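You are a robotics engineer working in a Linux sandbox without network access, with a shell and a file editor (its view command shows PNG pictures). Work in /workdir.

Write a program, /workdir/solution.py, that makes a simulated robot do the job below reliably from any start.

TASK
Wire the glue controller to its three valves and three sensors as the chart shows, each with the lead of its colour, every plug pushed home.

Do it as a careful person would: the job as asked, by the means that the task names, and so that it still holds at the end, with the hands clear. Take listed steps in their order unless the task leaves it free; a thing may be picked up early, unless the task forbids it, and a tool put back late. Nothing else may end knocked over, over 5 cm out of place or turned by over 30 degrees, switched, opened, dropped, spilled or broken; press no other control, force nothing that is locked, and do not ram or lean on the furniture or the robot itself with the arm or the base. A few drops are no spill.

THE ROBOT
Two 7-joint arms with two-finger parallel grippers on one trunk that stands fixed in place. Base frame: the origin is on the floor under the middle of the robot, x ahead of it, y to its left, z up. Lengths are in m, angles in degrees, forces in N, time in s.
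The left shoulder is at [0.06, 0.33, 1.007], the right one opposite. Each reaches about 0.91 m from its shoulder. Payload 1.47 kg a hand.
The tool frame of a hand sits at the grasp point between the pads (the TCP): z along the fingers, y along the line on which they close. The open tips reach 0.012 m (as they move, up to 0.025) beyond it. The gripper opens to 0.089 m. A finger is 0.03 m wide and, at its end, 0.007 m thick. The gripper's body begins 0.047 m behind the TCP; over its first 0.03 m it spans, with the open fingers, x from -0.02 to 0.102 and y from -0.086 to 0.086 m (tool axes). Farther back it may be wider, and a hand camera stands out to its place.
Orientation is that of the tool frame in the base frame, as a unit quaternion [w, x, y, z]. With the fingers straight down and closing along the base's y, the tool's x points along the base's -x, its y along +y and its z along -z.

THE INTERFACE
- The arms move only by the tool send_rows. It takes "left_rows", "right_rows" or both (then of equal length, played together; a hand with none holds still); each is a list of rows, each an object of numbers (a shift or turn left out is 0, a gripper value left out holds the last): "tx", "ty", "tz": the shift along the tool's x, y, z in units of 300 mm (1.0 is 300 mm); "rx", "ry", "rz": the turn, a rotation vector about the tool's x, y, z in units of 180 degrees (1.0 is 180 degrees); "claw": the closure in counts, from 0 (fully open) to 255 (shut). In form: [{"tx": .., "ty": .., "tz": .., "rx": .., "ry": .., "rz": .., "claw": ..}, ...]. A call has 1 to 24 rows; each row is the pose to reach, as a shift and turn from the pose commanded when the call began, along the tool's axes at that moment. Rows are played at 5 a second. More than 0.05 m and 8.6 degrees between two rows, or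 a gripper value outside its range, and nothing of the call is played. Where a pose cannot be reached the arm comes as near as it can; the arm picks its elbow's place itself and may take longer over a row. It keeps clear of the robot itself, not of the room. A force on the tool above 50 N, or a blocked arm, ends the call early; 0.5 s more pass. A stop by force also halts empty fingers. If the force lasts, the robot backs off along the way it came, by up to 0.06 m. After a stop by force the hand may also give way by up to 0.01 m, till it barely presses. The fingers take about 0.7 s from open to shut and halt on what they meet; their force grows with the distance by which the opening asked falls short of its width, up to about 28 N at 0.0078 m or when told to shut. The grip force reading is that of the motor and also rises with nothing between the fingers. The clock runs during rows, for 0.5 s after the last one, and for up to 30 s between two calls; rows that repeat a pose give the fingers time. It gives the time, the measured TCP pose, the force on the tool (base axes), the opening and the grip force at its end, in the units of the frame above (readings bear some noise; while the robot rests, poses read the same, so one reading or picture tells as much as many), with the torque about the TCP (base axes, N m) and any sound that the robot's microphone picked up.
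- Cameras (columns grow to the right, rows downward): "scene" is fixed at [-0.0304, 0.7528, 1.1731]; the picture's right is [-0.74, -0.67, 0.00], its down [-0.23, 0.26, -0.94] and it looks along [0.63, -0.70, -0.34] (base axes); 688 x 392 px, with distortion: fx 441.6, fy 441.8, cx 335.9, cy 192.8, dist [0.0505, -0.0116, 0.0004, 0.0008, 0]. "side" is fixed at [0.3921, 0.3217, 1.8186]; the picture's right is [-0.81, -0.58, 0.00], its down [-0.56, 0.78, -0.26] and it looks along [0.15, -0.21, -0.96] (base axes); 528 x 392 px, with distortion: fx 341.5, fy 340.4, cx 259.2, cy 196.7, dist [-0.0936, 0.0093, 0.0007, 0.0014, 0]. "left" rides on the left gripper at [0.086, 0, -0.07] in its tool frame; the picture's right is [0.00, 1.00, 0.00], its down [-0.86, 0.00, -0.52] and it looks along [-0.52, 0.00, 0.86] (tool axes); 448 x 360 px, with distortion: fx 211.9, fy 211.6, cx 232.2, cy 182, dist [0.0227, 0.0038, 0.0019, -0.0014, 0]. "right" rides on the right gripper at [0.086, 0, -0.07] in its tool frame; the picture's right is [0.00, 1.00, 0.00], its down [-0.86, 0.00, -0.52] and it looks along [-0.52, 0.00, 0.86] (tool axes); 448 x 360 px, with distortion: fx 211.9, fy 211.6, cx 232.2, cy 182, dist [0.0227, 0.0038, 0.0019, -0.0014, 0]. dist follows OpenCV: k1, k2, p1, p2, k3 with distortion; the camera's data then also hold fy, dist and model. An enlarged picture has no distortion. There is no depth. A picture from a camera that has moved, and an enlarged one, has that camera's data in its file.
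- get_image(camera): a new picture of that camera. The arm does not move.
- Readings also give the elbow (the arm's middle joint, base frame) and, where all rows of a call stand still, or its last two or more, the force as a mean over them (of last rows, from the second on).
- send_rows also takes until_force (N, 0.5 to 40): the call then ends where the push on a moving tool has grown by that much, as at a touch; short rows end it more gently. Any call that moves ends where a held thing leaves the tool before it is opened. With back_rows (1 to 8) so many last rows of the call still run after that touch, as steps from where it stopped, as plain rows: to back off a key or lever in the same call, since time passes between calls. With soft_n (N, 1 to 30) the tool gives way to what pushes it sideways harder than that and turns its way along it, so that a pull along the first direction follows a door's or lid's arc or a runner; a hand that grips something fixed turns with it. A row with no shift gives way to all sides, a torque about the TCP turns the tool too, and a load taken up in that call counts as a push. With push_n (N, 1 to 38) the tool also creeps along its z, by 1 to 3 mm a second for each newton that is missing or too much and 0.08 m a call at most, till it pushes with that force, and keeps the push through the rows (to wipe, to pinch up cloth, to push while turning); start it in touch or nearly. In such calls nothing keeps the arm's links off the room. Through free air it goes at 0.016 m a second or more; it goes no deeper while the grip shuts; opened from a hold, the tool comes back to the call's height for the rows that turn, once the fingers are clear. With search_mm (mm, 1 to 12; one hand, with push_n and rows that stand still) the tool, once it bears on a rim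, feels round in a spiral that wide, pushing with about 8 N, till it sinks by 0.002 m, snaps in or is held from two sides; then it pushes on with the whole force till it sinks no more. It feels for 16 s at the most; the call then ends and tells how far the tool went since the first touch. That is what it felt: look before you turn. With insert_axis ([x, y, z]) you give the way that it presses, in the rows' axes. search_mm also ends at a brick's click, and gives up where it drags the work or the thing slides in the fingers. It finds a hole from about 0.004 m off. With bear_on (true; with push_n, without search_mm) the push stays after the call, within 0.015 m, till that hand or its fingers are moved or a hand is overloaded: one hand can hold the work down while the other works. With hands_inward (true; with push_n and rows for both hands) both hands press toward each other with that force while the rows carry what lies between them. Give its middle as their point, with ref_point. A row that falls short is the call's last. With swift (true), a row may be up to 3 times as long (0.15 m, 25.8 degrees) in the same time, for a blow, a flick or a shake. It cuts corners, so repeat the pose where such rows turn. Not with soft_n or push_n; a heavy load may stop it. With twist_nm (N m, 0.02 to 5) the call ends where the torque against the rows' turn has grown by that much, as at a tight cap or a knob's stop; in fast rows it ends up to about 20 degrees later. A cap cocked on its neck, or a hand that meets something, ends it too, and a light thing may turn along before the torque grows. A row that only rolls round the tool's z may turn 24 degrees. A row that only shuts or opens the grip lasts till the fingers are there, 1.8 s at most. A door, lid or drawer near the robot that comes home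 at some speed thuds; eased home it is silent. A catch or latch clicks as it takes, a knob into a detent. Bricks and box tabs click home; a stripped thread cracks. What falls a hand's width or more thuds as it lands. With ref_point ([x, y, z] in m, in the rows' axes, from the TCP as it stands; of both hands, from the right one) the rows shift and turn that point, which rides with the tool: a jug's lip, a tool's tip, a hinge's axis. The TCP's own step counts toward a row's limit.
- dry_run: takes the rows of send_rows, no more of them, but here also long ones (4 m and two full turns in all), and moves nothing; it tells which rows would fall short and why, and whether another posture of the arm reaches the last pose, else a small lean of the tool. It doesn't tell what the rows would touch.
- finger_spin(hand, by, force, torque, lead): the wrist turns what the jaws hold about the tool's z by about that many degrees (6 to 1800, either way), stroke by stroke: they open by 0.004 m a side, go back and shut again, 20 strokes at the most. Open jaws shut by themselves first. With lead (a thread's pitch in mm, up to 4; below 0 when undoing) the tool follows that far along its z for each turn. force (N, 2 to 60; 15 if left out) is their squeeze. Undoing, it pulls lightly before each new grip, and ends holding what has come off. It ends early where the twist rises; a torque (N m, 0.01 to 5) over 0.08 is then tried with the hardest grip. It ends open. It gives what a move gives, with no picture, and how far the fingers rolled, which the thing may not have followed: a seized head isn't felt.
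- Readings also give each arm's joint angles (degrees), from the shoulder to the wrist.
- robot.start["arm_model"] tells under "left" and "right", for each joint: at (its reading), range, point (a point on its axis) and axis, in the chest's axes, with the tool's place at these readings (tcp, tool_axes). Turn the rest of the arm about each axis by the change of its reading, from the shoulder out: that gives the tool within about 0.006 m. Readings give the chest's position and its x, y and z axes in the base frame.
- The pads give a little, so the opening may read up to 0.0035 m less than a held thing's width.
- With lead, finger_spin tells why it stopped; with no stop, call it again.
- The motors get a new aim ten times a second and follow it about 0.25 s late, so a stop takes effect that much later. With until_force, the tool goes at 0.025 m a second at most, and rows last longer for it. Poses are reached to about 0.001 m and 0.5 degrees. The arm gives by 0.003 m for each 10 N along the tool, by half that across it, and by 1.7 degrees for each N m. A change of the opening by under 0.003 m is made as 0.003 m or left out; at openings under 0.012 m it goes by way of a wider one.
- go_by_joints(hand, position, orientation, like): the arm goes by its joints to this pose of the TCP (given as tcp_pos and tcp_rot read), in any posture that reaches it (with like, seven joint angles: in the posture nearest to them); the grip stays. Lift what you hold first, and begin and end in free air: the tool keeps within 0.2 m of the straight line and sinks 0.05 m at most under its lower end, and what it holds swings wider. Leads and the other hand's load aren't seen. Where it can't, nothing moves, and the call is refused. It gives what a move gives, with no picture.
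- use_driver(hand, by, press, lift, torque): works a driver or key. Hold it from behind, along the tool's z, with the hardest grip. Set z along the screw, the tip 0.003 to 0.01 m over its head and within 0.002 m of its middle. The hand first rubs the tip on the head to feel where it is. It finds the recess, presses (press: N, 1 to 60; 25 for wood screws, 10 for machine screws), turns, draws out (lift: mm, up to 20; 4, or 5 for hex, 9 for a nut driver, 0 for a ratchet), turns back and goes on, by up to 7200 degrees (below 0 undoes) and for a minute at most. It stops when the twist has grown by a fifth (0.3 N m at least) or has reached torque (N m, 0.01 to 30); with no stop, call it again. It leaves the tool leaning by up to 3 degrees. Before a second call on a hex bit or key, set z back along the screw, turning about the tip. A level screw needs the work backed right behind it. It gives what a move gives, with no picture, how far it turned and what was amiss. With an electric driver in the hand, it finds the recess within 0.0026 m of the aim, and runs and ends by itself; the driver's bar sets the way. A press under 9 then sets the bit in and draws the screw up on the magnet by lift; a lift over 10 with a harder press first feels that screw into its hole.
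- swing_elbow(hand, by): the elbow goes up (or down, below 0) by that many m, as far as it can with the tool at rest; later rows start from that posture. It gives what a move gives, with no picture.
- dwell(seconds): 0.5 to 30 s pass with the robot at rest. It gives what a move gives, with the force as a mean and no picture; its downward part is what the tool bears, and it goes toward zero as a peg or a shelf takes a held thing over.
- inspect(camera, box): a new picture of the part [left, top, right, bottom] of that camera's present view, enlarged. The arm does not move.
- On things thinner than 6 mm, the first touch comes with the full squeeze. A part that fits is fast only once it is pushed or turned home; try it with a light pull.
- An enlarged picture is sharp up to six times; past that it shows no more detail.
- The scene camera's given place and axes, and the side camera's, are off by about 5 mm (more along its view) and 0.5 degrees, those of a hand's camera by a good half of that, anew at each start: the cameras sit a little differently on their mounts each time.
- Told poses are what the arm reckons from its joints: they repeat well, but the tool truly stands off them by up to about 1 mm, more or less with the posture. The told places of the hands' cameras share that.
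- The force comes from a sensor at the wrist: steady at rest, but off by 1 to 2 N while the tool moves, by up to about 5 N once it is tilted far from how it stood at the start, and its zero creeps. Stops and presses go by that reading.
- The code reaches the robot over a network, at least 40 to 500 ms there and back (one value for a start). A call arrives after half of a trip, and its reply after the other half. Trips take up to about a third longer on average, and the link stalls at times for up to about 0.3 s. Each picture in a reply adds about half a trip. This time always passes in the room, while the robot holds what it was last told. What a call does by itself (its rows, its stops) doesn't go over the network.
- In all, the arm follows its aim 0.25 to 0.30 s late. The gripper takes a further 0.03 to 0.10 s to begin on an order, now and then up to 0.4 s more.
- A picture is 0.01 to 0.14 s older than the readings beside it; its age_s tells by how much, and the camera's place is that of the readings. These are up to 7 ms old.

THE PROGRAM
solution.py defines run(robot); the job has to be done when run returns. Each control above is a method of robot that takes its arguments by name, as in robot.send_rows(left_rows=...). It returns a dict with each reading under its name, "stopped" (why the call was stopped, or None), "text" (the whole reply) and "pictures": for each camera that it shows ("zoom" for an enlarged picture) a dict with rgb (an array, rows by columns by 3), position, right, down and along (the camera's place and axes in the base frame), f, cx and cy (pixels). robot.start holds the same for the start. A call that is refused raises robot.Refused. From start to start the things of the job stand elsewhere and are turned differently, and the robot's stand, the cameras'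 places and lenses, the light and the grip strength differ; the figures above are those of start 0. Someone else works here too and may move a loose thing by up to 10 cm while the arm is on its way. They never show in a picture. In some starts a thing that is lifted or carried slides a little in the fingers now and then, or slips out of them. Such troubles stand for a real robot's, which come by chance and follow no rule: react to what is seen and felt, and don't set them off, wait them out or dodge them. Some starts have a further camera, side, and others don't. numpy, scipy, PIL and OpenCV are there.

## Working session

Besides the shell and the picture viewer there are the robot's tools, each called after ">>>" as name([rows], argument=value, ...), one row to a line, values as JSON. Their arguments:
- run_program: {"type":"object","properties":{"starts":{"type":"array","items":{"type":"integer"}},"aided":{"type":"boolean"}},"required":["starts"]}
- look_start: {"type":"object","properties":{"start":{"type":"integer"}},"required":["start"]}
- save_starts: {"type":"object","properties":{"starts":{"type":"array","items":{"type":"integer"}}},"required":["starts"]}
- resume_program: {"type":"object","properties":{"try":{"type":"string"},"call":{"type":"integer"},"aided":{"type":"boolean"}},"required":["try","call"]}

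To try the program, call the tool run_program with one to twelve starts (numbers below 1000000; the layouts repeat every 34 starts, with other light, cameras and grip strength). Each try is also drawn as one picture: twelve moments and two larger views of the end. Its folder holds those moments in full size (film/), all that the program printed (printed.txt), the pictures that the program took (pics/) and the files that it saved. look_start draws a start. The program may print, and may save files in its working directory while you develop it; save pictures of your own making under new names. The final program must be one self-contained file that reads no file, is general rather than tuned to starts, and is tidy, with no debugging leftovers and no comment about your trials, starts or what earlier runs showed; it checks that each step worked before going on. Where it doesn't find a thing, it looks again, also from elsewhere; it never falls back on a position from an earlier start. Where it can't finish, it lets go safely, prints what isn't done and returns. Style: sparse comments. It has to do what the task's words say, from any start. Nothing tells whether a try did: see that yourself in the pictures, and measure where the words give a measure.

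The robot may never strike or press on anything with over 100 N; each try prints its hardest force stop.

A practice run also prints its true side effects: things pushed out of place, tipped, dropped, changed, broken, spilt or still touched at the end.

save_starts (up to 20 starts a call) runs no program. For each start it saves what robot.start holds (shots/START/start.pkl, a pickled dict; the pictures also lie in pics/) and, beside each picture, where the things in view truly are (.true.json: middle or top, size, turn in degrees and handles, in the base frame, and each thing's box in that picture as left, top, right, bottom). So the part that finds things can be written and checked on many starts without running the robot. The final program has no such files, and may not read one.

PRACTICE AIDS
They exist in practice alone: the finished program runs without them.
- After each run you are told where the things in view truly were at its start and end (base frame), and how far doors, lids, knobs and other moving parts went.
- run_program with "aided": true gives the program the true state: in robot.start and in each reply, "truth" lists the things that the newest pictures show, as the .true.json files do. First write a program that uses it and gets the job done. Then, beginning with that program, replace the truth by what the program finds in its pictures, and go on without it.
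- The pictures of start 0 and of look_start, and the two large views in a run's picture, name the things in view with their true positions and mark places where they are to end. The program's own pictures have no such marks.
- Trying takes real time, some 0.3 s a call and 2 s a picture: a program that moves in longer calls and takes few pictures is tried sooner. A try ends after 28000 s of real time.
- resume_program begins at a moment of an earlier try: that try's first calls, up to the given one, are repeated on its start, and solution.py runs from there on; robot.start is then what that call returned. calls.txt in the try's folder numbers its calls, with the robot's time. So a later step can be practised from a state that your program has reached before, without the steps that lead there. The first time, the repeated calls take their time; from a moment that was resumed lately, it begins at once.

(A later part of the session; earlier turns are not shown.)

```bash
cd /workdir; wc -l src/*.py; cat src/a_head.py src/b_rig.py
```

```text
  122 src/a_head.py
  109 src/b_rig.py
  203 src/c_plugs.py
  150 src/d_arms.py
  313 src/e_plan.py
  387 src/f_job.py
 1284 total
"""Wires the glue controller to its valves and sensors.

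Poses are [x, y, z, heading, pitch, roll]: heading is the way a held plug points, pitch leans the hand
back over the cable, roll turns it about the plug.
"""
from contextlib import suppress
from dataclasses import dataclass, replace
from itertools import islice, permutations, product

import cv2
import numpy as np
from scipy.optimize import least_squares
from scipy.spatial.transform import Rotation

CHART = {'red': ('port 1', 'valve A'), 'yellow': ('port 2', 'valve B'), 'blue': ('port 3', 'valve C'),
         'green': ('port 4', 'encoder'), 'white': ('port 5', 'photo eye'), 'black': ('port 6', 'pressure')}
# Rough place of each socket along the rig (left is positive); the true ones are measured.
PATTERN = {'valve A': .370, 'valve B': .290, 'valve C': .210, 'port 1': .105, 'port 2': .063, 'port 3': .021,
           'port 4': -.021, 'port 5': -.063, 'port 6': -.105, 'photo eye': -.210, 'encoder': -.290, 'pressure': -.370}
SIDE = {'left': 1, 'right': -1}
OTHER = {'left': 'right', 'right': 'left'}
UP = np.array([0., 0., 1.])
SOCKET_HEIGHT = .052
TABLE_OUT, TABLE_ALONG = .28, .6
PITCH = 30.
CABLE = .41


def wrap(angle):
    return (angle + 180) % 360 - 180


def direction(heading, tilt=0.):
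    a, b = np.radians(heading), np.radians(tilt)
    return np.stack(np.broadcast_arrays(np.cos(a) * np.cos(b), np.sin(a) * np.cos(b), np.sin(b)), -1)


def bearing(vector):
    return np.degrees(np.arctan2(vector[..., 1], vector[..., 0]))


def span(vector):
    return np.linalg.norm(vector[..., :2], axis=-1)


def excess(x, limit):
    return np.maximum(x - limit, 0)


def posed(position, *angles):
    return np.stack(np.broadcast_arrays(*np.moveaxis(position, -1, 0), *angles), -1).astype(float)


def shifted(pose, shift):
    return np.concatenate([pose[..., :3] + shift, pose[..., 3:]], -1)


def between(goals, step, turn):
    """Poses that lead from the first goal through the others, no further apart than a step and a turn."""
    poses = []
    for start, d in zip(goals, np.diff(goals, axis=0)):
        n = int(np.ceil(max(1, np.linalg.norm(d[:3]) / step, np.hypot(d[3], np.abs(d[4:]).sum()) / turn)))
        poses += [start + d * k / n for k in range(1, n + 1)]
    return poses


def frame(heading, pitch, roll):
    """The tool's axes, as columns."""
    heading, pitch, roll = np.broadcast_arrays(heading, np.radians(pitch), roll)
    ahead, right, up = direction(heading), -direction(heading + 90, roll), direction(heading + 90, roll + 90)
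    cos, sin = np.cos(pitch)[..., None], np.sin(pitch)[..., None]
    return np.stack([cos * ahead + sin * up, right, sin * ahead - cos * up], -1)


def unit(v):
    return v / np.linalg.norm(v, axis=-1, keepdims=True)


def crossing(lines):
    """The point nearest to some lines, each given by two of its points."""
    across = [np.eye(3) - np.outer(unit(b - a), unit(b - a)) for a, b in lines]
    return np.linalg.lstsq(sum(across), sum(m @ a for m, (a, _) in zip(across, lines)), rcond=None)[0]


class View:
    """A picture with its camera; mount is the camera's true shift and turn from its told place."""

    def __init__(self, picture, hand):
        self.hand = hand
        self.rgb = np.asarray(picture['rgb'], np.float32)
        self.gray = self.rgb.mean(2)
        u, _, vt = np.linalg.svd(np.array([picture['right'], picture['down'], picture['along']], float))
        self.told = np.array(picture['position'], float), u @ vt
        self.focal = np.array([picture['f'], picture.get('fy', picture['f'])])
        self.centre = np.array([picture['cx'], picture['cy']])
        self.dist = np.array(picture.get('dist', np.zeros(5)), float)
        self.remount(np.zeros(6))

    def remount(self, mount):
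        position, axes = self.told
        self.position = position + axes.T @ mount[:3]
        self.axes = Rotation.from_rotvec(mount[3:]).as_matrix() @ axes
        return self

    def project(self, points):
        q = (points - self.position) @ self.axes.T
        n = q[..., :2] / np.maximum(q[..., 2:], 1e-4)
        if self.dist.any():
            k1, k2, p1, p2, k3 = self.dist
            x, y = n[..., 0], n[..., 1]
            r2 = np.minimum(x * x + y * y, 4)
            gain = 1 + r2 * (k1 + r2 * (k2 + r2 * k3))
            n = np.stack([x * gain + 2 * p1 * x * y + p2 * (r2 + 2 * x * x),
                          y * gain + p1 * (r2 + 2 * y * y) + 2 * p2 * x * y], -1)
        return n * self.focal + self.centre

    def sample(self, image, points):
        """Values of an image at a 2-D array of points; NaN outside the picture."""
        uv = self.project(points).astype(np.float32)
        return cv2.remap(image, uv[..., 0], uv[..., 1], cv2.INTER_LINEAR, borderValue=(np.nan,) * 4)


class Rig:
    """The row of sockets. Its axes: out from the faces toward the robot, along to the left, up from the table."""

    def __init__(self, origin, yaw):
        self.origin, self.yaw = np.array(origin, float), yaw
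        self.along = dict(PATTERN)
        self.table = origin[2] - SOCKET_HEIGHT

    def at(self, out, along, up=0.):
        out, along, up = (np.asarray(a, float)[..., None] for a in (out, along, up))
        foot = np.r_[self.origin[:2], self.table]
        return foot - out * direction(self.yaw) + along * direction(self.yaw + 90) + up * UP

    def local(self, points):
        d = points - np.r_[self.origin[:2], self.table]
        return np.stack([-d @ direction(self.yaw), d @ direction(self.yaw + 90), d[..., 2]], -1)

    def socket(self, name):
        return self.origin + self.along[name] * direction(self.yaw + 90)

    def solid(self, filled):
        """Points on the rig, the chart and the plugs that are in."""
        blocks = [(-.12, 0, -.137, .137, .11), (-.12, 0, -.41, .41, .01), (-.14, -.13, -.2, .2, .4)]
        for name, along in self.along.items():
            if 'port' not in name:
                blocks += [(-.04, 0, along - .023, along + .023, .082), (-.06, -.008, along - .028, along + .028, .125),
                           (-.025, -.015, along - .005, along + .005, .155)]
        points = [self.at(out, self.along[name], SOCKET_HEIGHT + up)
                  for name in filled for out in (.01, .02, .03, .04) for up in (-.007, .007)]
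        for back, front, right, left, top in blocks:
            along = np.linspace(right, left, int((left - right) / .012) + 2)[:, None]
            points += list(self.at(front, along, np.linspace(0, top, int(top / .012) + 2)).reshape(-1, 3))
            points += list(self.at(np.linspace(back, front, 5), along, top).reshape(-1, 3))
        return np.array(points)

    def pose(self, out, along, up, heading=0., pitch=PITCH, roll=0.):
        return np.r_[self.at(out, along, up), self.yaw + heading, pitch, roll]


def find_rig(views):
    """Finds the row of light rings with dark middles."""
    step, best = .002, (0.,)
    y, x = np.mgrid[-.7:.7:step, .45:.95:step]
    for z in (.775, .79, .805):
        grid, score = np.dstack([x, y, np.full_like(x, z)]), 0
        for view in views:
            ring = np.min([view.sample(view.gray, grid + [0, .0072 * np.cos(a), .0072 * np.sin(a)])
                           for a in np.arange(6) * np.pi / 3], 0)
            hole = view.sample(view.gray, grid)
            score = np.maximum(score, np.nan_to_num((ring - hole) / (ring + hole + 20)).clip(0, .4))
        score = cv2.GaussianBlur(cv2.dilate(score, np.ones((5, 5), np.uint8)), (0, 0), 2)
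        for yaw in np.arange(-15, 15.1, .5):
            shifts = np.round(-np.outer(list(PATTERN.values()), direction(yaw + 90)[1::-1]) / step).astype(int)
            total = sum(np.roll(score, shift, (0, 1)) for shift in shifts)
            k = np.unravel_index(np.argmax(total), total.shape)
            best = max(best, (float(total[k]), x[k], y[k], z, yaw))
    return Rig(best[1:4], best[4]) if best[0] > 1.2 else None


def locate_socket(view, guess, yaw, reach, least=.85):
    """The point of the face plane on which an empty socket shows, or None."""
    step, half = .00025, 32
    k = np.arange(-half - int(reach / step), half + int(reach / step) + 1) * step
    points = guess + k[None, :, None] * direction(yaw + 90) + k[:, None, None] * UP
    patch = view.sample(view.gray, points)
    if np.isnan(patch).any():
        return None
    r = np.hypot(*np.mgrid[-half:half + 1, -half:half + 1]) * step
    window = (r <= half * step).astype(np.float32)
    model = np.clip((r - .0045) / .002, -.5, .5).astype(np.float32)
    model = (model - model[window > 0].mean()) * window
    match, mean, square = (cv2.matchTemplate(a, b, cv2.TM_CCORR) for a, b in
                           ((patch, model / np.linalg.norm(model)), (patch, window), (patch * patch, window)))
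    match /= np.sqrt(np.maximum(square - mean * mean / window.sum(), 0) + 25 * window.sum())
    j, i = np.unravel_index(np.argmax(match), match.shape)
    if match[j, i] < least or min(i, j) == 0 or max(i, j) == len(match) - 1:
        return None
    return points[j + half, i + half]


def calibrate(rig, views, table=None):
    """Adjusts the rig and both camera mounts to the sockets seen; gives the mounts and the sockets seen."""
    names, nominal = list(PATTERN), np.array(list(PATTERN.values()))
    spread = np.r_[np.tile([.003] * 3 + [.005] * 3, 2), [.0007 if 'port' in n else .004 for n in names]]

    def apply(x):
        rig.origin, rig.yaw, rig.along = x[:3], np.degrees(x[3]), dict(zip(names, nominal + x[16:]))
        mounts = {'left': x[4:10], 'right': x[10:16]}
        for view in views:
            view.remount(mounts[view.hand])
        return mounts

    def misfit(x):
        apply(x)
        errors = [(view.project(rig.socket(name)) - uv) * weight for view, name, uv, weight in seen]
        height = [] if table is None else [(x[2] - table - SOCKET_HEIGHT) / .0001]
        return np.concatenate(errors + [x[4:] / spread, height])

    x = np.r_[rig.origin, np.radians(rig.yaw), np.zeros(24)]
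    for reach in (.014, .006):
        apply(x)
        found = [(v, n, locate_socket(v, rig.socket(n), rig.yaw, reach)) for v in views for n in names]
        seen = [(v, n, v.project(p), 1 / (v.focal * .0005 / np.linalg.norm(p - v.position) + .2))
                for v, n, p in found if p is not None]
        x = least_squares(misfit, x, loss='soft_l1', x_scale=.003).x
    rig.table = x[2] - SOCKET_HEIGHT
    return apply(x), {name for _, name, _, _ in seen}
```

```bash
cd /workdir; cat src/c_plugs.py src/d_arms.py
```

```text
def ramp(x, low, high):
    return np.clip((x - low) / (high - low), 0, 1).astype(np.float32)


def disc(size):
    return cv2.getStructuringElement(cv2.MORPH_ELLIPSE, (size, size))


def table_tint(views, rig):
    out, along = np.mgrid[.03:.27:.005, -.45:.45:.005]
    pixels = np.concatenate([view.sample(view.rgb, rig.at(out, along)).reshape(-1, 3) for view in views])
    return np.median(pixels[pixels.min(1) > 40], 0)


def classify(view, tint, table):
    """Gives the view soft masks of the six lead colours, and of bare metal."""
    log = np.log((view.rgb + 8) / (tint + 8))
    red_green = cv2.GaussianBlur(log[..., 0] - log[..., 1], (0, 0), .7)
    yellow_blue = cv2.GaussianBlur(log[..., :2].mean(2) - log[..., 2], (0, 0), .7)
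    light = log.mean(2)
    strength, hue = np.hypot(red_green, yellow_blue), np.degrees(np.arctan2(yellow_blue, red_green))
    hues = (('red', 25, .25), ('yellow', 87, .25 + .5 * excess(-light, .4)), ('green', 180, .18), ('blue', 240, .5))
    masks = {colour: ramp(strength, low, low + .33) * ramp(np.abs(wrap(hue - middle)), 33, 21) for colour, middle, low in hues}
    plain = 1 - np.max(list(masks.values()), 0)
    bare = np.where((plain > .7) & (light > -.75), light, 0)
    scale = view.focal[0] / (view.position[2] - table)
    light -= cv2.medianBlur(np.uint8(np.clip(bare * 100 + 128, 0, 255)), min(int(.025 * scale) * 2 + 1, 151)) / 100 - 1.28
    masks['white'] = ramp(light, .14, .34) * plain
    dark = (-light - np.clip(yellow_blue, -.3, .1)) * ramp(plain, 0, .5)
    outlined = cv2.morphologyEx(ramp(dark, .5, .95), cv2.MORPH_CLOSE, disc(int(.007 * scale) * 2 + 1))
    masks['black'] = np.maximum(ramp(dark, .5, .95), outlined * ramp(dark, .1, .3) * ramp(-yellow_blue, .06, .14))
    view.masks, view.metal, view.plain = masks, ramp(light, -.25, .3) * plain, float(tint.mean())
    return view


def probes(gap):
    """Points in and around a plug's outline, in mm: along, across, toward the camera, body side or not,
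    then the weights of the colour, black and metal masks."""
    rows = []

    def edge(s, t, up, normal, channel, weight, square=0):
        for side in (1, -1) if t else (1,):
            for sign in (1, -1):
                shift = -sign * gap * np.array(normal)
                rows.append([s + shift[0], side * (t + shift[1]), up, square, *np.eye(3)[channel] * weight * sign])

    for s in (-13, -8, -3, 2):
        edge(s, 7.5, 0, (0, 1), 0, .030, 1)
    for s in (-25, -22):
        edge(s, 8.4 + .2 * s, 0, (0, 1), 0, .030)
    edge(-16.4, 6.4, 0, (-.7, .7), 0, .030, 1)
    for s in (21, 23, 25):
        edge(s, 3.9, 0, (0, 1), 1, .035)
    for t in (0, 1.5):
        edge(27, t, 0, (1, 0), 1, .030)
    rows += [[s, t, 7.5, 0, .02, 0, 0] for s in (-11, -4, 3) for t in (-3, 3)]
    rows += [[s, t, 7, 0, 0, -.03, .025] for s in (11.5, 13.5) for t in (-2, 0, 2)]
    return np.array(rows)


def probe(view, image, poses, points):
    """The weighted sum of an image at the probe points of plugs at poses [x, y, z, heading, tilt]."""
    axis = direction(poses[:, 3], poses[:, 4])
    across = unit(np.cross(axis, view.position - poses[:, :3]))
    toward = np.cross(across, axis)
    lean = np.abs(across[:, 2:])
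    t = points[:, 1] + np.sign(points[:, 1]) * points[:, 3] * 5 * (lean + np.sqrt(1 - lean ** 2) - 1)
    where = poses[:, None, :3] + 1e-3 * (points[:, :1] * axis[:, None] + t[..., None] * across[:, None]
                                         + points[:, 2:3] * toward[:, None])
    return (np.nan_to_num(view.sample(image, where)).reshape(*t.shape, -1) * points[:, 4:]).sum((1, 2))


def plug_score(view, colour, gap):
    """A function that rates plug poses by the view: about 1 for a true one."""
    image, points = np.dstack([view.masks[colour], view.masks['black'], view.metal]), probes(gap)
    return lambda poses: probe(view, image, poses, points)


def nose_score(view, pose, gap):
    """The same for the dark nose alone, by its contrast; pose tells from which side it is seen."""
    ahead = (view.position - pose[:3]) @ direction(*pose[3:]) * 1e3
    edges = [(s, side * 3.9, 0, 0, side) for s in np.arange(19, 25.6, .5) for side in (1, -1)]
    for t in np.arange(-2, 2.1, .5):
        edges.append((27, t, np.sqrt(2.9 ** 2 - t * t) * np.sign(27 - ahead), 1, 0))
        edges.append((17, t, np.sqrt((3.9 if ahead > 17 else 7.2) ** 2 - t * t), -.5, 0))
    points = np.array([[s + sign * gap * np.sign(ds), t + sign * gap * dt, up, 0, sign * abs(ds + dt) / len(edges)]
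                       for s, t, up, ds, dt in edges for sign in (1, -1)])
    image = np.minimum(view.gray, 1.2 * view.plain) / view.plain
    return lambda poses: probe(view, image, poses, points)


def climb(score, start, spread, rounds=10, count=120):
    """Cross-entropy search for the highest score near start."""
    random, mean, root = np.random.default_rng(0), np.array(start, float), np.diag(spread)
    for _ in range(rounds):
        tries = mean + random.standard_normal((count, len(root))) @ root
        tries[0] = mean
        best = tries[np.argsort(-score(tries))[:count // 6]]
        _, size, axes = np.linalg.svd(np.r_[(best - mean) * np.sqrt(.8 / len(best)), root * .3], full_matrices=False)
        mean, root = best.mean(0), size[:, None] * axes
    return float(score(mean[None])[0]), mean


def find_plugs(view, colour, rig, lift=0., least=.6):
    """Plugs of a colour lying in front of the rig, as (score, pose)."""
    out, along = np.mgrid[.004:TABLE_OUT + .02:.0015, -TABLE_ALONG:TABLE_ALONG:.0015]
    grid = rig.at(out, along, .0075 + lift)
    mask = np.nan_to_num(view.sample(view.masks[colour], grid))
    solid = cv2.GaussianBlur(ramp(mask, 0, .6), (0, 0), 3) - .8 * cv2.blur(mask, (31, 31))
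    heading, shift, side = (a.ravel() for a in np.mgrid[0:360:12., -.003:.0131:.004, -.003:.0031:.003])
    offsets = shift[:, None] * direction(heading) + side[:, None] * direction(heading + 90)
    score, found = plug_score(view, colour, 2.), []
    for _ in range(50):
        j, i = np.unravel_index(np.argmax(solid), solid.shape)
        if solid[j, i] < .42:
            break
        cv2.circle(solid, (int(i), int(j)), 6, 0, -1)
        poses = np.c_[grid[j, i] + offsets, heading, 0 * heading]
        scores = score(poses)
        if scores.max() > least - .15:
            found.append(climb(score, poses[scores.argmax()], [.002, .002, 0, 6, 0], 5, 60))
    return [(score, pose) for score, pose in found if score > least and rig.local(pose[:3])[0] > .008]


def distinct(found):
    kept = []
    for score, pose in sorted(found, key=lambda f: -f[0]):
        gaps = [(pose[:3] - p[:3]) @ direction(p[3] + np.array([0, 90])).T / [.03, .012] for _, p in kept]
        if all(np.linalg.norm(gap) > 1 for gap in gaps):
            kept.append((score, pose))
    return kept


class Clutter:
    """The table seen from above. Its layers, by colour: that lead (masks) and its plugs (bodies), the other leads (thin)
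    and their plugs (thick), and the distance in mm to them (space). Shade and shine within halo mm of a plug are its own."""
    STEP = .001

    def __init__(self, views, rig, box=((0, TABLE_OUT), (-TABLE_ALONG, TABLE_ALONG)), halo=9):
        self.rig, self.low = rig, np.array(box)[:, 0]
        out, along = np.mgrid[box[0][0]:box[0][1]:self.STEP, box[1][0]:box[1][1]:self.STEP]
        grid = rig.at(out, along, .004)
        labels, steepest = np.zeros(out.shape, np.uint8), np.zeros(out.shape)
        for view in views:
            masks = np.array([np.full_like(view.gray, .5)] + [view.masks[colour] for colour in CHART])
            uv = view.project(grid).astype(np.float32)
            seen = cv2.remap(np.uint8(masks.argmax(0) + 1), uv[..., 0], uv[..., 1], cv2.INTER_NEAREST)
            steep = unit(view.position - grid)[..., 2] * (seen > 0)
            labels = np.where(steep > steepest, seen, labels)
            steepest = np.maximum(steep, steepest)
        labels[(out > TABLE_OUT - .008) | (np.abs(along) > TABLE_ALONG - .015)] = 1
        self.masks = {colour: self.opened(labels == k + 2, 3) for k, colour in enumerate(CHART)}
        self.bodies = {colour: self.opened(mask, 9) for colour, mask in self.masks.items()}
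        self.thin, self.thick, self.space = {}, {}, {}
        for colour in CHART:
            own = cv2.dilate(self.bodies[colour], disc(2 * halo + 1))
            self.thin[colour], self.thick[colour] = (
                np.max([masks[c] > own * (c in ('black', 'white')) for c in CHART if c != colour], 0)
                for masks in (self.masks, self.bodies))
            self.space[colour] = cv2.distanceTransform(np.uint8((labels > 0) & ~self.thin[colour]), cv2.DIST_L2, 3)

    @staticmethod
    def opened(mask, size):
        return cv2.morphologyEx(np.uint8(mask), cv2.MORPH_OPEN, disc(size))

    def cells(self, points):
        return np.round((self.rig.local(points)[..., :2] - self.low) / self.STEP).astype(int)

    def read(self, layer, points):
        k = self.cells(points)
        inside = ((k >= 0) & (k < layer.shape)).all(-1)
        return np.where(inside, layer[k[..., 0] * inside, k[..., 1] * inside], 0)

    def area(self, layer, plug, along, across):
        """Square mm of the layer in a strip on each side of a plug; the limits are in mm from its middle."""
        s, t = np.mgrid[along[0]:along[1], across[0]:across[1]] * 1e-3
        points = plug[:3] + s[..., None] * direction(plug[3])
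        return float(sum(self.read(layer, points + t[..., None] * direction(plug[3] + turn)).sum() for turn in (90, -90)))

    def cables(self, colour, spacing):
        """Points on the straight, bare stretches of a cable, as poses with either of its two headings."""
        mask = self.masks[colour]
        depth = cv2.distanceTransform(mask, cv2.DIST_L2, 3)
        u, v = np.gradient(cv2.GaussianBlur(np.float32(mask), (0, 0), 2))
        a, b, total = (cv2.GaussianBlur(g, (0, 0), 5) for g in (u * u - v * v, 2 * u * v, u * u + v * v))
        ridge = (depth > 1.2) & (depth >= cv2.dilate(depth, np.ones((3, 3)))) & (cv2.dilate(depth, np.ones((11, 11))) < 4.5)
        cells = np.argwhere(ridge & (np.hypot(a, b) > .75 * total))
        cells = cells[np.unique(cells // spacing, axis=0, return_index=True)[1]]
        heading = self.rig.yaw + 90 - np.degrees(np.arctan2(b, a)[tuple(cells.T)]) / 2
        return posed(self.rig.at(*(self.low + cells * self.STEP).T, .0075), heading, 0)

    def run_length(self, colour, plugs):
        """For each place on a cable, how far it is along the cable to the nearest of its plugs."""
        bridged = cv2.dilate(self.masks[colour], np.ones((9, 9)))
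        length, reached = np.full(bridged.shape, np.inf), np.zeros_like(bridged)
        for plug in plugs:
            cv2.circle(reached, self.cells(plug[:3])[::-1].tolist(), 3, 1, -1)
        for k in range(1, 56):
            reached = cv2.dilate(reached, disc(9)) & bridged
            length[(reached > 0) & np.isinf(length)] = k * .0042
        return length


def room(pose, opening, solid):
    """The distance from the hand at a pose to the nearest of some points."""
    half = opening / 2
    boxes = np.array([[-.015, .015, half + .007, -.005, .025], [-.015, .015, half + .015, -.02, .012],
                      [-.012, .012, half / 2 + .04, -.035, -.025], [-.012, .012, half / 2 + .056, -.065, -.04],
                      [-.03, .03, .05, -.15, -.047], [.06, .105, .018, -.1, -.066], [-.055, 0, .015, -.12, -.085],
                      [-.06, .06, .06, -.3, -.15]])
    x, y, z = ((solid - pose[:3]) @ frame(*pose[3:])).T[:, :, None]
    gaps = (np.maximum(boxes[:, 0] - x, x - boxes[:, 1]), np.abs(y) - boxes[:, 2], np.maximum(boxes[:, 3] - z, z - boxes[:, 4]))
    return float(np.sqrt(sum(np.maximum(gap, 0) ** 2 for gap in gaps).min()))


class Arms:
    """Straight moves between poses, and pictures from the hands."""

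    def __init__(self, robot):
        self.robot, self.reply = robot, robot.start
        self.heard = ''
        self.mounts = {hand: np.zeros(6) for hand in SIDE}
        self.shoulders = {hand: np.array([.06, .33 * side, 0]) + robot.start['chest position'] for hand, side in SIDE.items()}
        self.aim = {hand: self.measured(hand, -180 * side) for hand, side in SIDE.items()}
        self.cameras = {hand: (View(robot.start['pictures'][hand], hand), self.aim[hand]) for hand in SIDE}

    def measured(self, hand, near=None):
        w, x, y, z = self.reply[hand + '_tcp_rot']
        axes = Rotation.from_quat([x, y, z, w]).as_matrix() * [1, -1, -1]
        heading, roll, pitch = Rotation.from_matrix(axes).as_euler('ZXY', degrees=True)
        near = self.aim[hand][3] if near is None else near
        return np.r_[self.reply[hand + '_tcp_pos'], near + wrap(heading - near), -pitch, roll]

    def width(self, hand):
        return self.reply[hand + '_grip_width']

    def force(self, hand):
        return np.array(self.reply[hand + '_force'])

    def spare_reach(self, hand, pose):
        wrist = pose[..., :3] - .247 * frame(*pose[..., 3:].T)[..., 2] - self.shoulders[hand]
        return .635 - np.hypot(span(wrist) - .076, wrist[..., 2])

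    def can_follow(self, goals):
        paths = {hand: self.path(hand, goal, .3, 60.) for hand, goal in goals.items()}
        count = max(map(len, paths.values()))
        rows = {hand + '_rows': self.rows(hand, path + path[-1:] * (count - len(path))) for hand, path in paths.items()}
        try:
            text = self.robot.dry_run(**rows)['text']
        except self.robot.Refused:
            dbg('dry run refused')  #DBG
            return False
        if 'short' in text: dbg('dry', text)  #DBG
        return 'short' not in text

    def arrived(self, hand, goal, slack=1):
        off = self.measured(hand) - goal
        return np.linalg.norm(off[:3]) < .005 * slack and np.abs(off[3:]).max() < 2.5 * slack

    def rows(self, hand, poses, opening=None):
        start = self.aim[hand]
        axes, rows = frame(*start[3:]), []
        for pose in poses:
            turn = Rotation.from_matrix(axes.T @ frame(*pose[3:])).as_rotvec(degrees=True)
            values = np.r_[axes.T @ (pose[:3] - start[:3]) / .3, turn / 180]
            rows.append(dict(zip(('tx', 'ty', 'tz', 'rx', 'ry', 'rz'), values.tolist())))
            if opening is not None:
                rows[-1]['claw'] = int(np.clip(round(255 * (1 - opening / .0888)), 0, 255))
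        return rows

    def path(self, hand, goals, step, turn):
        return between(np.vstack([self.aim[hand], goals]), step, turn)

    def move(self, goals, opening=None, step=.04, turn=8., hold=0, pressing=False, **options):
        """Takes each hand through its goal poses; true if it was stopped or fell short."""
        paths = {hand: self.path(hand, goal, step, turn) for hand, goal in goals.items()}
        count = max(map(len, paths.values())) + hold
        paths = {hand: path + path[-1:] * (count - len(path)) for hand, path in paths.items()}
        for k in range(0, count, 24):
            rows = {hand + '_rows': self.rows(hand, path[k:k + 24], opening) for hand, path in paths.items()}
            self.reply = self.robot.send_rows(**rows, **options)
            self.heard += str(self.reply.get('heard') or '')
            dbg_move(self, paths, k)  #DBG
            stopped = self.reply['stopped'] or 'out of reach' in self.reply['text']
            for hand, path in paths.items():
                played = path[k:k + 24]
                self.aim[hand], reached = played[-1], self.measured(hand, played[len(played) // 2][3])
                stopped = stopped or not self.arrived(hand, played[-1], 4 if pressing else 2)
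                if stopped:
                    self.aim[hand] = reached
                elif not pressing and np.linalg.norm((reached - played[-1])[:3]) > .002:
                    self.aim[hand] = np.r_[reached[:3], played[-1][3:]]
            if stopped:
                return True
        return False

    def pull(self, hand, goals, limit):
        """Follows the goals, but turns back where something holds the hand back; true if it got there."""
        zero, last = self.force(hand), self.aim[hand]
        path, done = [last] + self.path(hand, goals, .03, 7.), 0
        while self.move({hand: path[min(done + 1, len(path) - 1):]}, until_force=limit):
            if self.width(hand) < .002:
                return False
            here = self.aim[hand]
            done += np.linalg.norm((path[done:] - here) * np.repeat([1, .002], 3), axis=1).argmin()
            dbg('   tug', (self.force(hand) - zero).round(1), (here - last)[:3].round(3), done, len(path))  #DBG
            if np.linalg.norm(self.force(hand) - zero) > .8 * limit or np.linalg.norm((here - last)[:3]) < .015:
                self.move({hand: [here] + path[1:done][::-1]})
                return False
            last = here
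        return True

    def glide(self, hand, goal):
        """A move that starts and ends softly, so that a hanging lead does not swing."""
        start, count = self.aim[hand], len(self.path(hand, goal, .018, 3.8))
        t = np.linspace(0, 2 * np.pi, max(count, 19) + 1)[1:, None]
        return self.move({hand: start + (goal - start) * (t - np.sin(t)) / (2 * np.pi)})

    def settle(self, hand, goal):
        self.move({hand: goal}, step=.015)
        self.aim[hand] = np.r_[self.measured(hand)[:3], self.aim[hand][3:]]

    def unwind(self, hand, goal, posture):
        """Brings the arm back to a posture, with the tool at a goal in free air."""
        if not self.arrived(hand, goal):
            self.move({hand: np.r_[goal[:3], self.aim[hand][3:]]})
        wound = np.abs(np.subtract(self.reply[hand + '_joint angles'], posture)).max() > 30
        if wound and np.linalg.norm((self.aim[hand] - goal)[:3]) < .1:
            x, y, z, w = Rotation.from_matrix(frame(*goal[3:])).as_quat().tolist()
            with suppress(self.robot.Refused):
                self.reply = self.robot.go_by_joints(hand=hand, position=goal[:3].tolist(), orientation=[w, x, y, z],
                                                     like=list(posture))
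                self.aim[hand] = goal
            dbg('   unwound', hand, self.reply[hand + '_joint angles'], self.measured(hand) - self.aim[hand], self.reply['stopped'])  #DBG
        if not self.arrived(hand, goal):
            self.aim[hand] = self.measured(hand)
            self.move({hand: goal})

    def look(self, hand, box=None):
        reply = self.robot.get_image(camera=hand) if box is None else self.robot.inspect(camera=hand, box=box)
        return View(reply['pictures'][hand if box is None else 'zoom'], hand).remount(self.mounts[hand])

    def look_at(self, hand, points, least=75):
        """An enlarged picture of the part of the hand's view that holds some points."""
        pose, (camera, start) = self.measured(hand), self.cameras[hand]
        as_at_start = (np.asarray(points) - pose[:3]) @ frame(*pose[3:]) @ frame(*start[3:]).T + start[:3]
        uv = camera.remount(self.mounts[hand]).project(as_at_start)
        size = np.array(camera.gray.shape[::-1])
        half = size / size[0] * min(size[0], max(least, *(np.ptp(uv, axis=0) * size[0] / size))) / 2
        middle = np.clip((uv.min(0) + uv.max(0)) / 2, half, size - half)
        return self.look(hand, np.r_[middle - half, middle + half].round().astype(int).tolist())
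```

```bash
cd /workdir; cat src/e_plan.py
```

```text
@dataclass(frozen=True)
class Grip:
    """A way to take a plug: shifted along it and raised (mm), rolled, with the jaws so far open (mm).
    A rough grip is good for moving a lead, not for plugging it in; widths are those of a right hold."""
    cost: float = 0.
    shift: int = 0
    lift: float = 0.
    roll: float = 0.
    opening: int = 29
    rough: bool = False
    widths: tuple = (.0135, .0168)

    def pose(self, plug, back=0.):
        tilt = np.clip(plug[..., 4], -20, 20) * (self.roll == 0)
        offset = frame(plug[..., 3], tilt, self.roll) @ [self.shift * 1e-3 - .013, 0, -.0232 - self.lift * 1e-3 - back]
        return posed(plug[..., :3] + offset, plug[..., 3], PITCH + tilt, self.roll)


PLUG_GRIPS = (
    [Grip(), Grip(.3, opening=22), Grip(.5, 3, opening=22), Grip(.5, -3, opening=22), Grip(1., lift=3.8, opening=24)]
    + [Grip(1.5, shift, lift, 0, 22, True, (.011, .0175)) for shift, lift in ((10, 0), (10, 3.8), (20, 0), (-10, 0))]
    + [Grip(2., 0, lift, side * roll, 22, True, (.011, .0185)) for roll, lift in ((15, 4.4), (26, 7.2)) for side in (1, -1)])
CABLE_GRIPS = [Grip(1.8, 13, -.5, 0, 16, True, (.002, .005)), Grip(2.1, 13, -.5, 0, 12, True, (.002, .005))]
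DIAGONAL = .0216
STANDOFF = .055
HANG = .46


@dataclass
class Step:
    """Take a lead at spot (a plug, or its cable so far from one), let its other plug touch down at landing
    if that is loose too, and end at goal: before a socket, or on the table.
    A backward grip on a cable has the nearer plug behind the hand; alone tells that nothing lies by the fingers."""
    cost: float
    hand: str
    colour: str
    spot: np.ndarray
    grip: Grip
    beyond: float = 0.
    crowding: float = 0.
    socket: str = None
    goal: np.ndarray = None
    landing: np.ndarray = None
    backward: bool = False
    alone: bool = False


class Planner:
    """Chooses the next step from what lies on the table."""

    def __init__(self, arms, rig):
        self.arms, self.rig = arms, rig
        self.filled = set()
        self.plugs, self.clutter, self.solid = {}, None, None
        self.missed_grips, self.missed_sockets, self.used_places, self.crowded = [], [], [], []
        self.stalled = False
        self.idle_steps, self.snags = dict.fromkeys(CHART, 0), dict.fromkeys(CHART, 0)

    def free_sockets(self, colour):
        return [socket for socket in CHART[colour] if socket not in self.filled]

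    def anchor(self, colour):
        """Where the cable of a half plugged lead leaves its seated plug, or None."""
        seated = self.filled & set(CHART[colour])
        return self.rig.socket(seated.pop()) - .05 * direction(self.rig.yaw) if seated else None

    def socket_pose(self, socket, out, roll):
        """The hand's pose with the tip of a well held plug so far before a socket."""
        centre = self.rig.socket(socket) - (out + .027) * direction(self.rig.yaw)
        return Grip(roll=roll).pose(posed(centre, self.rig.yaw, 0))

    def socket_roll(self, hand, socket):
        """The least roll with which a hand reaches a socket, or None."""
        for roll in (0, -10 * SIDE[hand], -20 * SIDE[hand]) if 'port' in socket else (0,):
            spare = self.arms.spare_reach(hand, self.socket_pose(socket, -.02, roll))
            if self.rig.along[socket] * SIDE[hand] > -.15 and spare > 0:
                return roll
        return None

    def socket_cost(self, hand, socket):
        roll = self.socket_roll(hand, socket)
        if roll is None:
            return np.inf
        return abs(roll) / 40 + .3 * (self.rig.along[socket] * SIDE[hand] < 0) + .8 * self.missed_sockets.count((hand, socket))

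    @staticmethod
    def crowding(colour, spot, grip, clutter, close):
        """How much is in the way of the fingers; close tells that clutter was seen from right above."""
        corner, edge, cable = grip.shift - 13, grip.opening // 2 + 9, grip in CABLE_GRIPS

        def beside(others, own, rear, front):
            strip = corner + rear, corner + front
            area = clutter.area(others[colour], spot, strip, (6 if cable else 10, edge))
            return area + (close or cable) * clutter.area(own[colour], spot, strip, (6 if cable else 13, edge))

        cables = beside(clutter.thin, clutter.masks, -4, 7)
        return (min(cables / 6, 6) * (grip.lift < 3) + min(cables / 150, .5)
                + min(beside(clutter.thin, clutter.masks, -10, 22) / 200, 1)
                + min(beside(clutter.thick, clutter.bodies, -9, 20) / 8, 8)
                + min(clutter.area(clutter.thin[colour], spot, (corner - 18, corner + 20), (0, 7)) / 6, 8))

    def choose_grip(self, hand, colour, spot, grips, clutter, close=False):
        """The cheapest (cost, grip) with room for the fingers and the hand."""
        best = np.inf, None
        for grip in grips:
            pose = grip.pose(spot)
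            if grip.cost < best[0] and self.arms.spare_reach(hand, pose) > 0 and self.is_clear(pose, .003, grip.opening * 1e-3):
                cost = grip.cost + self.crowding(colour, spot, grip, clutter, close)
                cost += sum(1 + 2 * (g == grip) for g, p in self.missed_grips if span(p - spot) < .015)
                if cost < best[0]:
                    best = cost, grip
        return max([best[0]] + [cost for cost, p in self.crowded if span(p - spot) < .012 and not close]), best[1]

    def cable_spots(self, colour):
        """Places to take a cable, as (spot, length left to the nearer loose plug, whether that lies backward)."""
        clutter, anchor = self.clutter, self.anchor(colour)
        lengths, spots = clutter.run_length(colour, self.plugs[colour]), []
        for spot in clutter.cables(colour, 15):
            ends = spot[:3] + np.outer([0, .007, -.007], direction(spot[3]))
            here, ahead, behind = clutter.read(lengths, ends)
            if np.isinf(here):
                here, ahead, behind = (.25, 0, 0) if anchor is None else CABLE + .04 - span(ends - anchor)
            heading = wrap(spot[3] + 180 * (ahead > behind))
            backward = abs(heading) > 115
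            spot[3] = wrap(heading + 180 * backward)
            by_anchor = anchor is not None and span(spot[:3] - anchor) < min(here, .11)
            if .03 < here < .26 and self.rig.local(spot[:3])[0] > .02 and not by_anchor:
                spots.append((spot, here, backward))
        return spots

    def shading(self, colour, plug):
        """How much the finished lead of a colour would be in the way of a loose plug."""
        a, b = (self.rig.along[socket] for socket in CHART[colour])
        apex = .01 + np.sqrt(CABLE ** 2 - (a - b) ** 2) / 2
        outline = np.float32([[-.1, a], [.07, a], [apex, (a + b) / 2], [.07, b], [-.1, b]])
        depth = cv2.pointPolygonTest(outline, self.rig.local(plug[:3] - .012 * direction(plug[3]))[:2].tolist(), True)
        return ramp(abs(depth), .05, .025) + .25 * (depth > 0)

    def order_costs(self):
        """For each loose lead, the later trouble that comes of doing it next."""
        loose = [colour for colour in CHART if len(self.free_sockets(colour)) == 2]
        shades = {(a, b): [self.shading(a, plug) for plug in self.plugs[b]] or [0] for a in CHART for b in loose}
        costs = dict.fromkeys(loose, np.inf)
        for order in permutations(loose) if loose else ():
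            piled = [sum(np.multiply(shades[a, b], a not in order[k:]) for a in CHART) for k, b in enumerate(order)]
            costs[order[0]] = min(costs[order[0]], sum(shade.min() + .3 * shade.max() for shade in piled))
        return {colour: 3 * (cost - min(costs.values())) for colour, cost in costs.items()}

    def places(self, colour, tail=None, heading=None):
        """Poses for a loose plug, headed as given or away from its cable's tail, and the cost of each."""
        out, along = (a.ravel() for a in np.mgrid[.07:.215:.01, -.48:.49:.01])
        points, cost = self.rig.at(out, along, .0075), 12 * excess(out, .13) + 20 * excess(out, .18) + 30 * excess(.1, out)
        if tail is not None:
            heading = heading or bearing(points - tail)
            cost += 8 * excess(.22, span(points - tail)) + 60 * excess(span(points - tail), .31)
        plugs, space = posed(points, heading, 0), self.clutter.space[colour]
        free = np.min([self.clutter.read(space, points + s * direction(plugs[:, 3])) for s in (-.045, -.02, 0, .02)], 0)
        cost += excess(42, free) / 16 + excess(22, free) / 8 + excess(np.abs(plugs[:, 3]), 105) / 25
        return plugs, cost + sum(.7 * (span(points - p) < .04) for c, p in self.used_places if c == colour)

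    def taking(self, plugs, sockets):
        """What it costs to bring plugs lying at these poses to one of the sockets."""
        costs = [self.socket_cost(hand, socket) + 100 * excess(.035, self.arms.spare_reach(hand, Grip().pose(plugs)))
                 for hand, socket in product(SIDE, sockets)]
        return np.minimum(np.min(costs, 0), 2.5)

    def hanging(self, hand, points, drop):
        """Poses from which something hangs down to these points."""
        away = points - self.arms.shoulders[hand]
        pitch = np.interp(span(away), [.5, .7, .8], [PITCH, 60, 85])
        ahead = np.asarray(np.interp(pitch, [PITCH, 85], [.057, -.003]))[..., None] * direction(bearing(away))
        return posed(points + ahead + drop * UP, bearing(away), pitch, 0)

    def aim_landing(self, step, tail, sockets, behind=None):
        plugs, cost = self.places(step.colour, tail)
        spare = self.arms.spare_reach(step.hand, self.hanging(step.hand, plugs[:, :3], HANG - step.beyond + .05))
        cost += 100 * excess(.02, spare) + .5 * span(plugs[:, :3] - step.spot[:3])
        cost += 8 * excess(span(plugs[:, :3] - self.arms.shoulders[step.hand]), .7)
        cost += 60 * excess(span(plugs[:, :3] - tail), max(.33 - 1.5 * step.beyond, .08))
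        cost += self.taking(plugs, sockets) if behind is None else np.abs(wrap(plugs[:, 3] - behind - 180)) / 50
        step.landing = plugs[cost.argmin()]
        return cost.min()

    def laying(self, step, plugs):
        """The hand's poses that bring the held end's plug down on a place, and that lay the grip down behind it."""
        trail = min(step.beyond, .12) * direction(plugs[..., 3])
        end = Grip(shift=step.grip.shift).pose(posed(plugs[..., :3] - trail, wrap(plugs[..., 3] + 180 * step.backward), 0))
        return shifted(end, trail + (step.beyond + .06) * UP), end

    def headroom(self, step, points):
        """How high over these points the hand can take a half plugged lead."""
        anchor = self.anchor(step.colour)
        return anchor[2] + np.sqrt(excess((CABLE - step.beyond - .05) ** 2, span(points[..., :3] - anchor) ** 2))

    def aim_goal(self, step):
        """Chooses where to lay down a plug that can't go to its socket yet."""
        anchor, sockets = self.anchor(step.colour), self.free_sockets(step.colour)
        headings = (-90, -60, 60, 90) if anchor is None else (None, -90, 90) if step.beyond > .1 else (None,)
        plugs, cost = map(np.concatenate, zip(*(self.places(step.colour, anchor, heading) for heading in headings)))
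        over, end = self.laying(step, plugs)
        if anchor is not None:
            cost += 60 * excess(np.maximum(span(over[:, :3] - anchor), span(end[:, :3] - anchor)), CABLE - step.beyond - .07)
            cost += 15 * excess(over[:, 2], self.headroom(step, over))
        cost += 2 * self.taking(plugs, sockets) + 100 * excess(.03, self.arms.spare_reach(step.hand, end))
        cost += .5 * span(plugs[:, :3] - step.spot[:3]) + 30 * excess(.1, self.rig.local(end[:, :3])[:, 0])
        clear = (k for k in np.argsort(cost)[::1 if anchor is not None else 6] if self.is_clear(end[k], .008))

        def with_landing(k):
            step.goal = plugs[k]
            if anchor is not None:
                return cost[k]
            return cost[k] + .5 * self.aim_landing(step, step.goal[:3] - .03 * direction(step.goal[3]), sockets, step.goal[3])

        return with_landing(min(islice(clear, 1 if anchor is not None else 10), key=with_landing))

    def holds(self, hand, colour, spots, grips):
        """The two best ways to take a lead at one of some spots."""
        holds = []
        for spot, beyond, backward in spots:
            cost, grip = self.choose_grip(hand, colour, spot, grips, self.clutter)
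            if grip:
                total = cost + 12 * beyond + excess(abs(wrap(spot[3])), 120) / 40
                holds.append(Step(total, hand, colour, spot, grip, beyond, cost - grip.cost, backward=backward))
        return sorted(holds, key=lambda step: step.cost)[:2]

    def ways(self, hand, colour):
        """The steps that a hand can do with a lead."""
        sockets, steps = self.free_sockets(colour), []
        holds = self.holds(hand, colour, [(plug, 0., False) for plug in self.plugs[colour]], PLUG_GRIPS)
        if not holds or holds[0].cost > 1.5 or self.stalled:
            holds += self.holds(hand, colour, self.cable_spots(colour), CABLE_GRIPS)
        for hold in holds:
            for socket in sockets:
                if not hold.grip.rough and self.socket_roll(hand, socket) is not None:
                    step = replace(hold, socket=socket, cost=hold.cost + self.socket_cost(hand, socket))
                    if len(sockets) == 2:
                        tail = self.rig.socket(socket) - .14 * direction(self.rig.yaw)
                        step.cost += .6 * self.aim_landing(step, tail, set(sockets) - {socket})
                    steps.append(step)
            hold.cost += (2.5 if len(sockets) == 1 else 1.5) + .4 * self.aim_goal(hold)
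            steps.append(hold)
        return steps

    def steps(self):
        """All steps worth trying, the best first. What a lead costs in any case is no reason to put it off."""
        steps, order_costs = [], self.order_costs()
        for colour, plugs in self.plugs.items():
            ways = [step for hand in SIDE for step in self.ways(hand, colour)]
            unavoidable = min([step.cost - step.crowding for step in ways] + [6])
            for step in ways:
                step.cost += order_costs[colour] - .8 * unavoidable if colour in order_costs else -9
                step.cost += .5 * self.idle_steps[colour] + 8 * min(self.rig.local(p[:3])[0] for p in plugs + [step.spot])
            steps += ways
        return sorted(steps, key=lambda step: step.cost)

    def is_clear(self, pose, margin, opening=.02):
        return room(pose, opening, self.solid) > margin

    def above(self, spot, sideways=0.):
        """A pose from which the hand's camera looks down on a spot, clear of the fingers."""
        pose = posed(spot[:3] - .07 * direction(spot[3]) + sideways * direction(spot[3] + 90), spot[3], PITCH, 0)
        pose[2] = self.rig.table + .105
        while not self.is_clear(pose, .015, .03):
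            pose[2] += .01
        return pose

    def parking(self, hand):
        return np.array([.3, .53 * SIDE[hand], self.rig.table + .33, 0, 20, 0])

    def route(self, step):
        """The poses from the grip to the goal, in three legs: while the lead may catch, while it hangs, and after."""
        rig, hand, anchor = self.rig, step.hand, self.anchor(step.colour)
        start, back = step.grip.pose(step.spot), -direction(rig.yaw)
        lifted = shifted(start, .07 * UP + excess(.1, rig.local(start[:3])[0]) * back)
        if step.socket:
            end = self.socket_pose(step.socket, STANDOFF, self.socket_roll(hand, step.socket))
            over, down = shifted(end, .02 * back + .03 * UP), [end]
        else:
            over, end = self.laying(step, step.goal)
            down = [shifted(end, .025 * UP)]
        if anchor is not None:
            over[2] = np.clip(self.headroom(step, over), end[2] + .03, over[2])
            middle = (lifted + over) / 2
            middle[2] = np.clip(self.headroom(step, middle) - .02, middle[2], middle[2] + .5 * span(lifted - over))
            if step.beyond > .1:
                middle[:3] = anchor + .06 * back
                middle[2] = np.clip(self.headroom(step, middle), lifted[2], rig.table + step.beyond + .06)
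            return [lifted, middle, over] + down, None, []
        twins = [plug[:3] for plug in self.plugs[step.colour] if span(plug - step.spot) > step.beyond + .01]
        out, along, _ = rig.local(twins[0] if twins else step.spot[:3])
        drop, way = HANG - step.beyond, direction(step.landing[3])
        rise, across = (self.hanging(hand, point, drop + .045) for point in
                        (rig.at(np.clip(out, .1, .23), along), step.landing[:3] + .027 * way))
        toppled = shifted(across, -.06 * way - .115 * UP)
        laid = shifted(over, excess(toppled[2] - span(toppled - over), over[2]) * UP)
        return [lifted, rise], across, [shifted(across, -.055 * UP), toppled, laid, over] + down

    def can_do(self, step):
        """Asks the robot whether it can do a step, trying both ways round to a plug that points at it."""
        heading = wrap(step.spot[3])
        for turn in [heading] + [heading - 360 * np.sign(heading)] * int(abs(heading) > 130):
            step.spot = posed(step.spot[:3], turn, 0)
            up, across, down = self.route(step)
            poses = [self.above(step.spot), step.grip.pose(step.spot)] + up + [across] * (across is not None) + down
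            if not all(self.is_clear(pose, .003) for pose in between(poses[2:], .03, 15.)):
                continue
            if step.socket:
                poses.append(self.socket_pose(step.socket, -.015, poses[-1][5]))
            if self.arms.can_follow({step.hand: poses, OTHER[step.hand]: self.parking(OTHER[step.hand])}):
                return True
        return False
```

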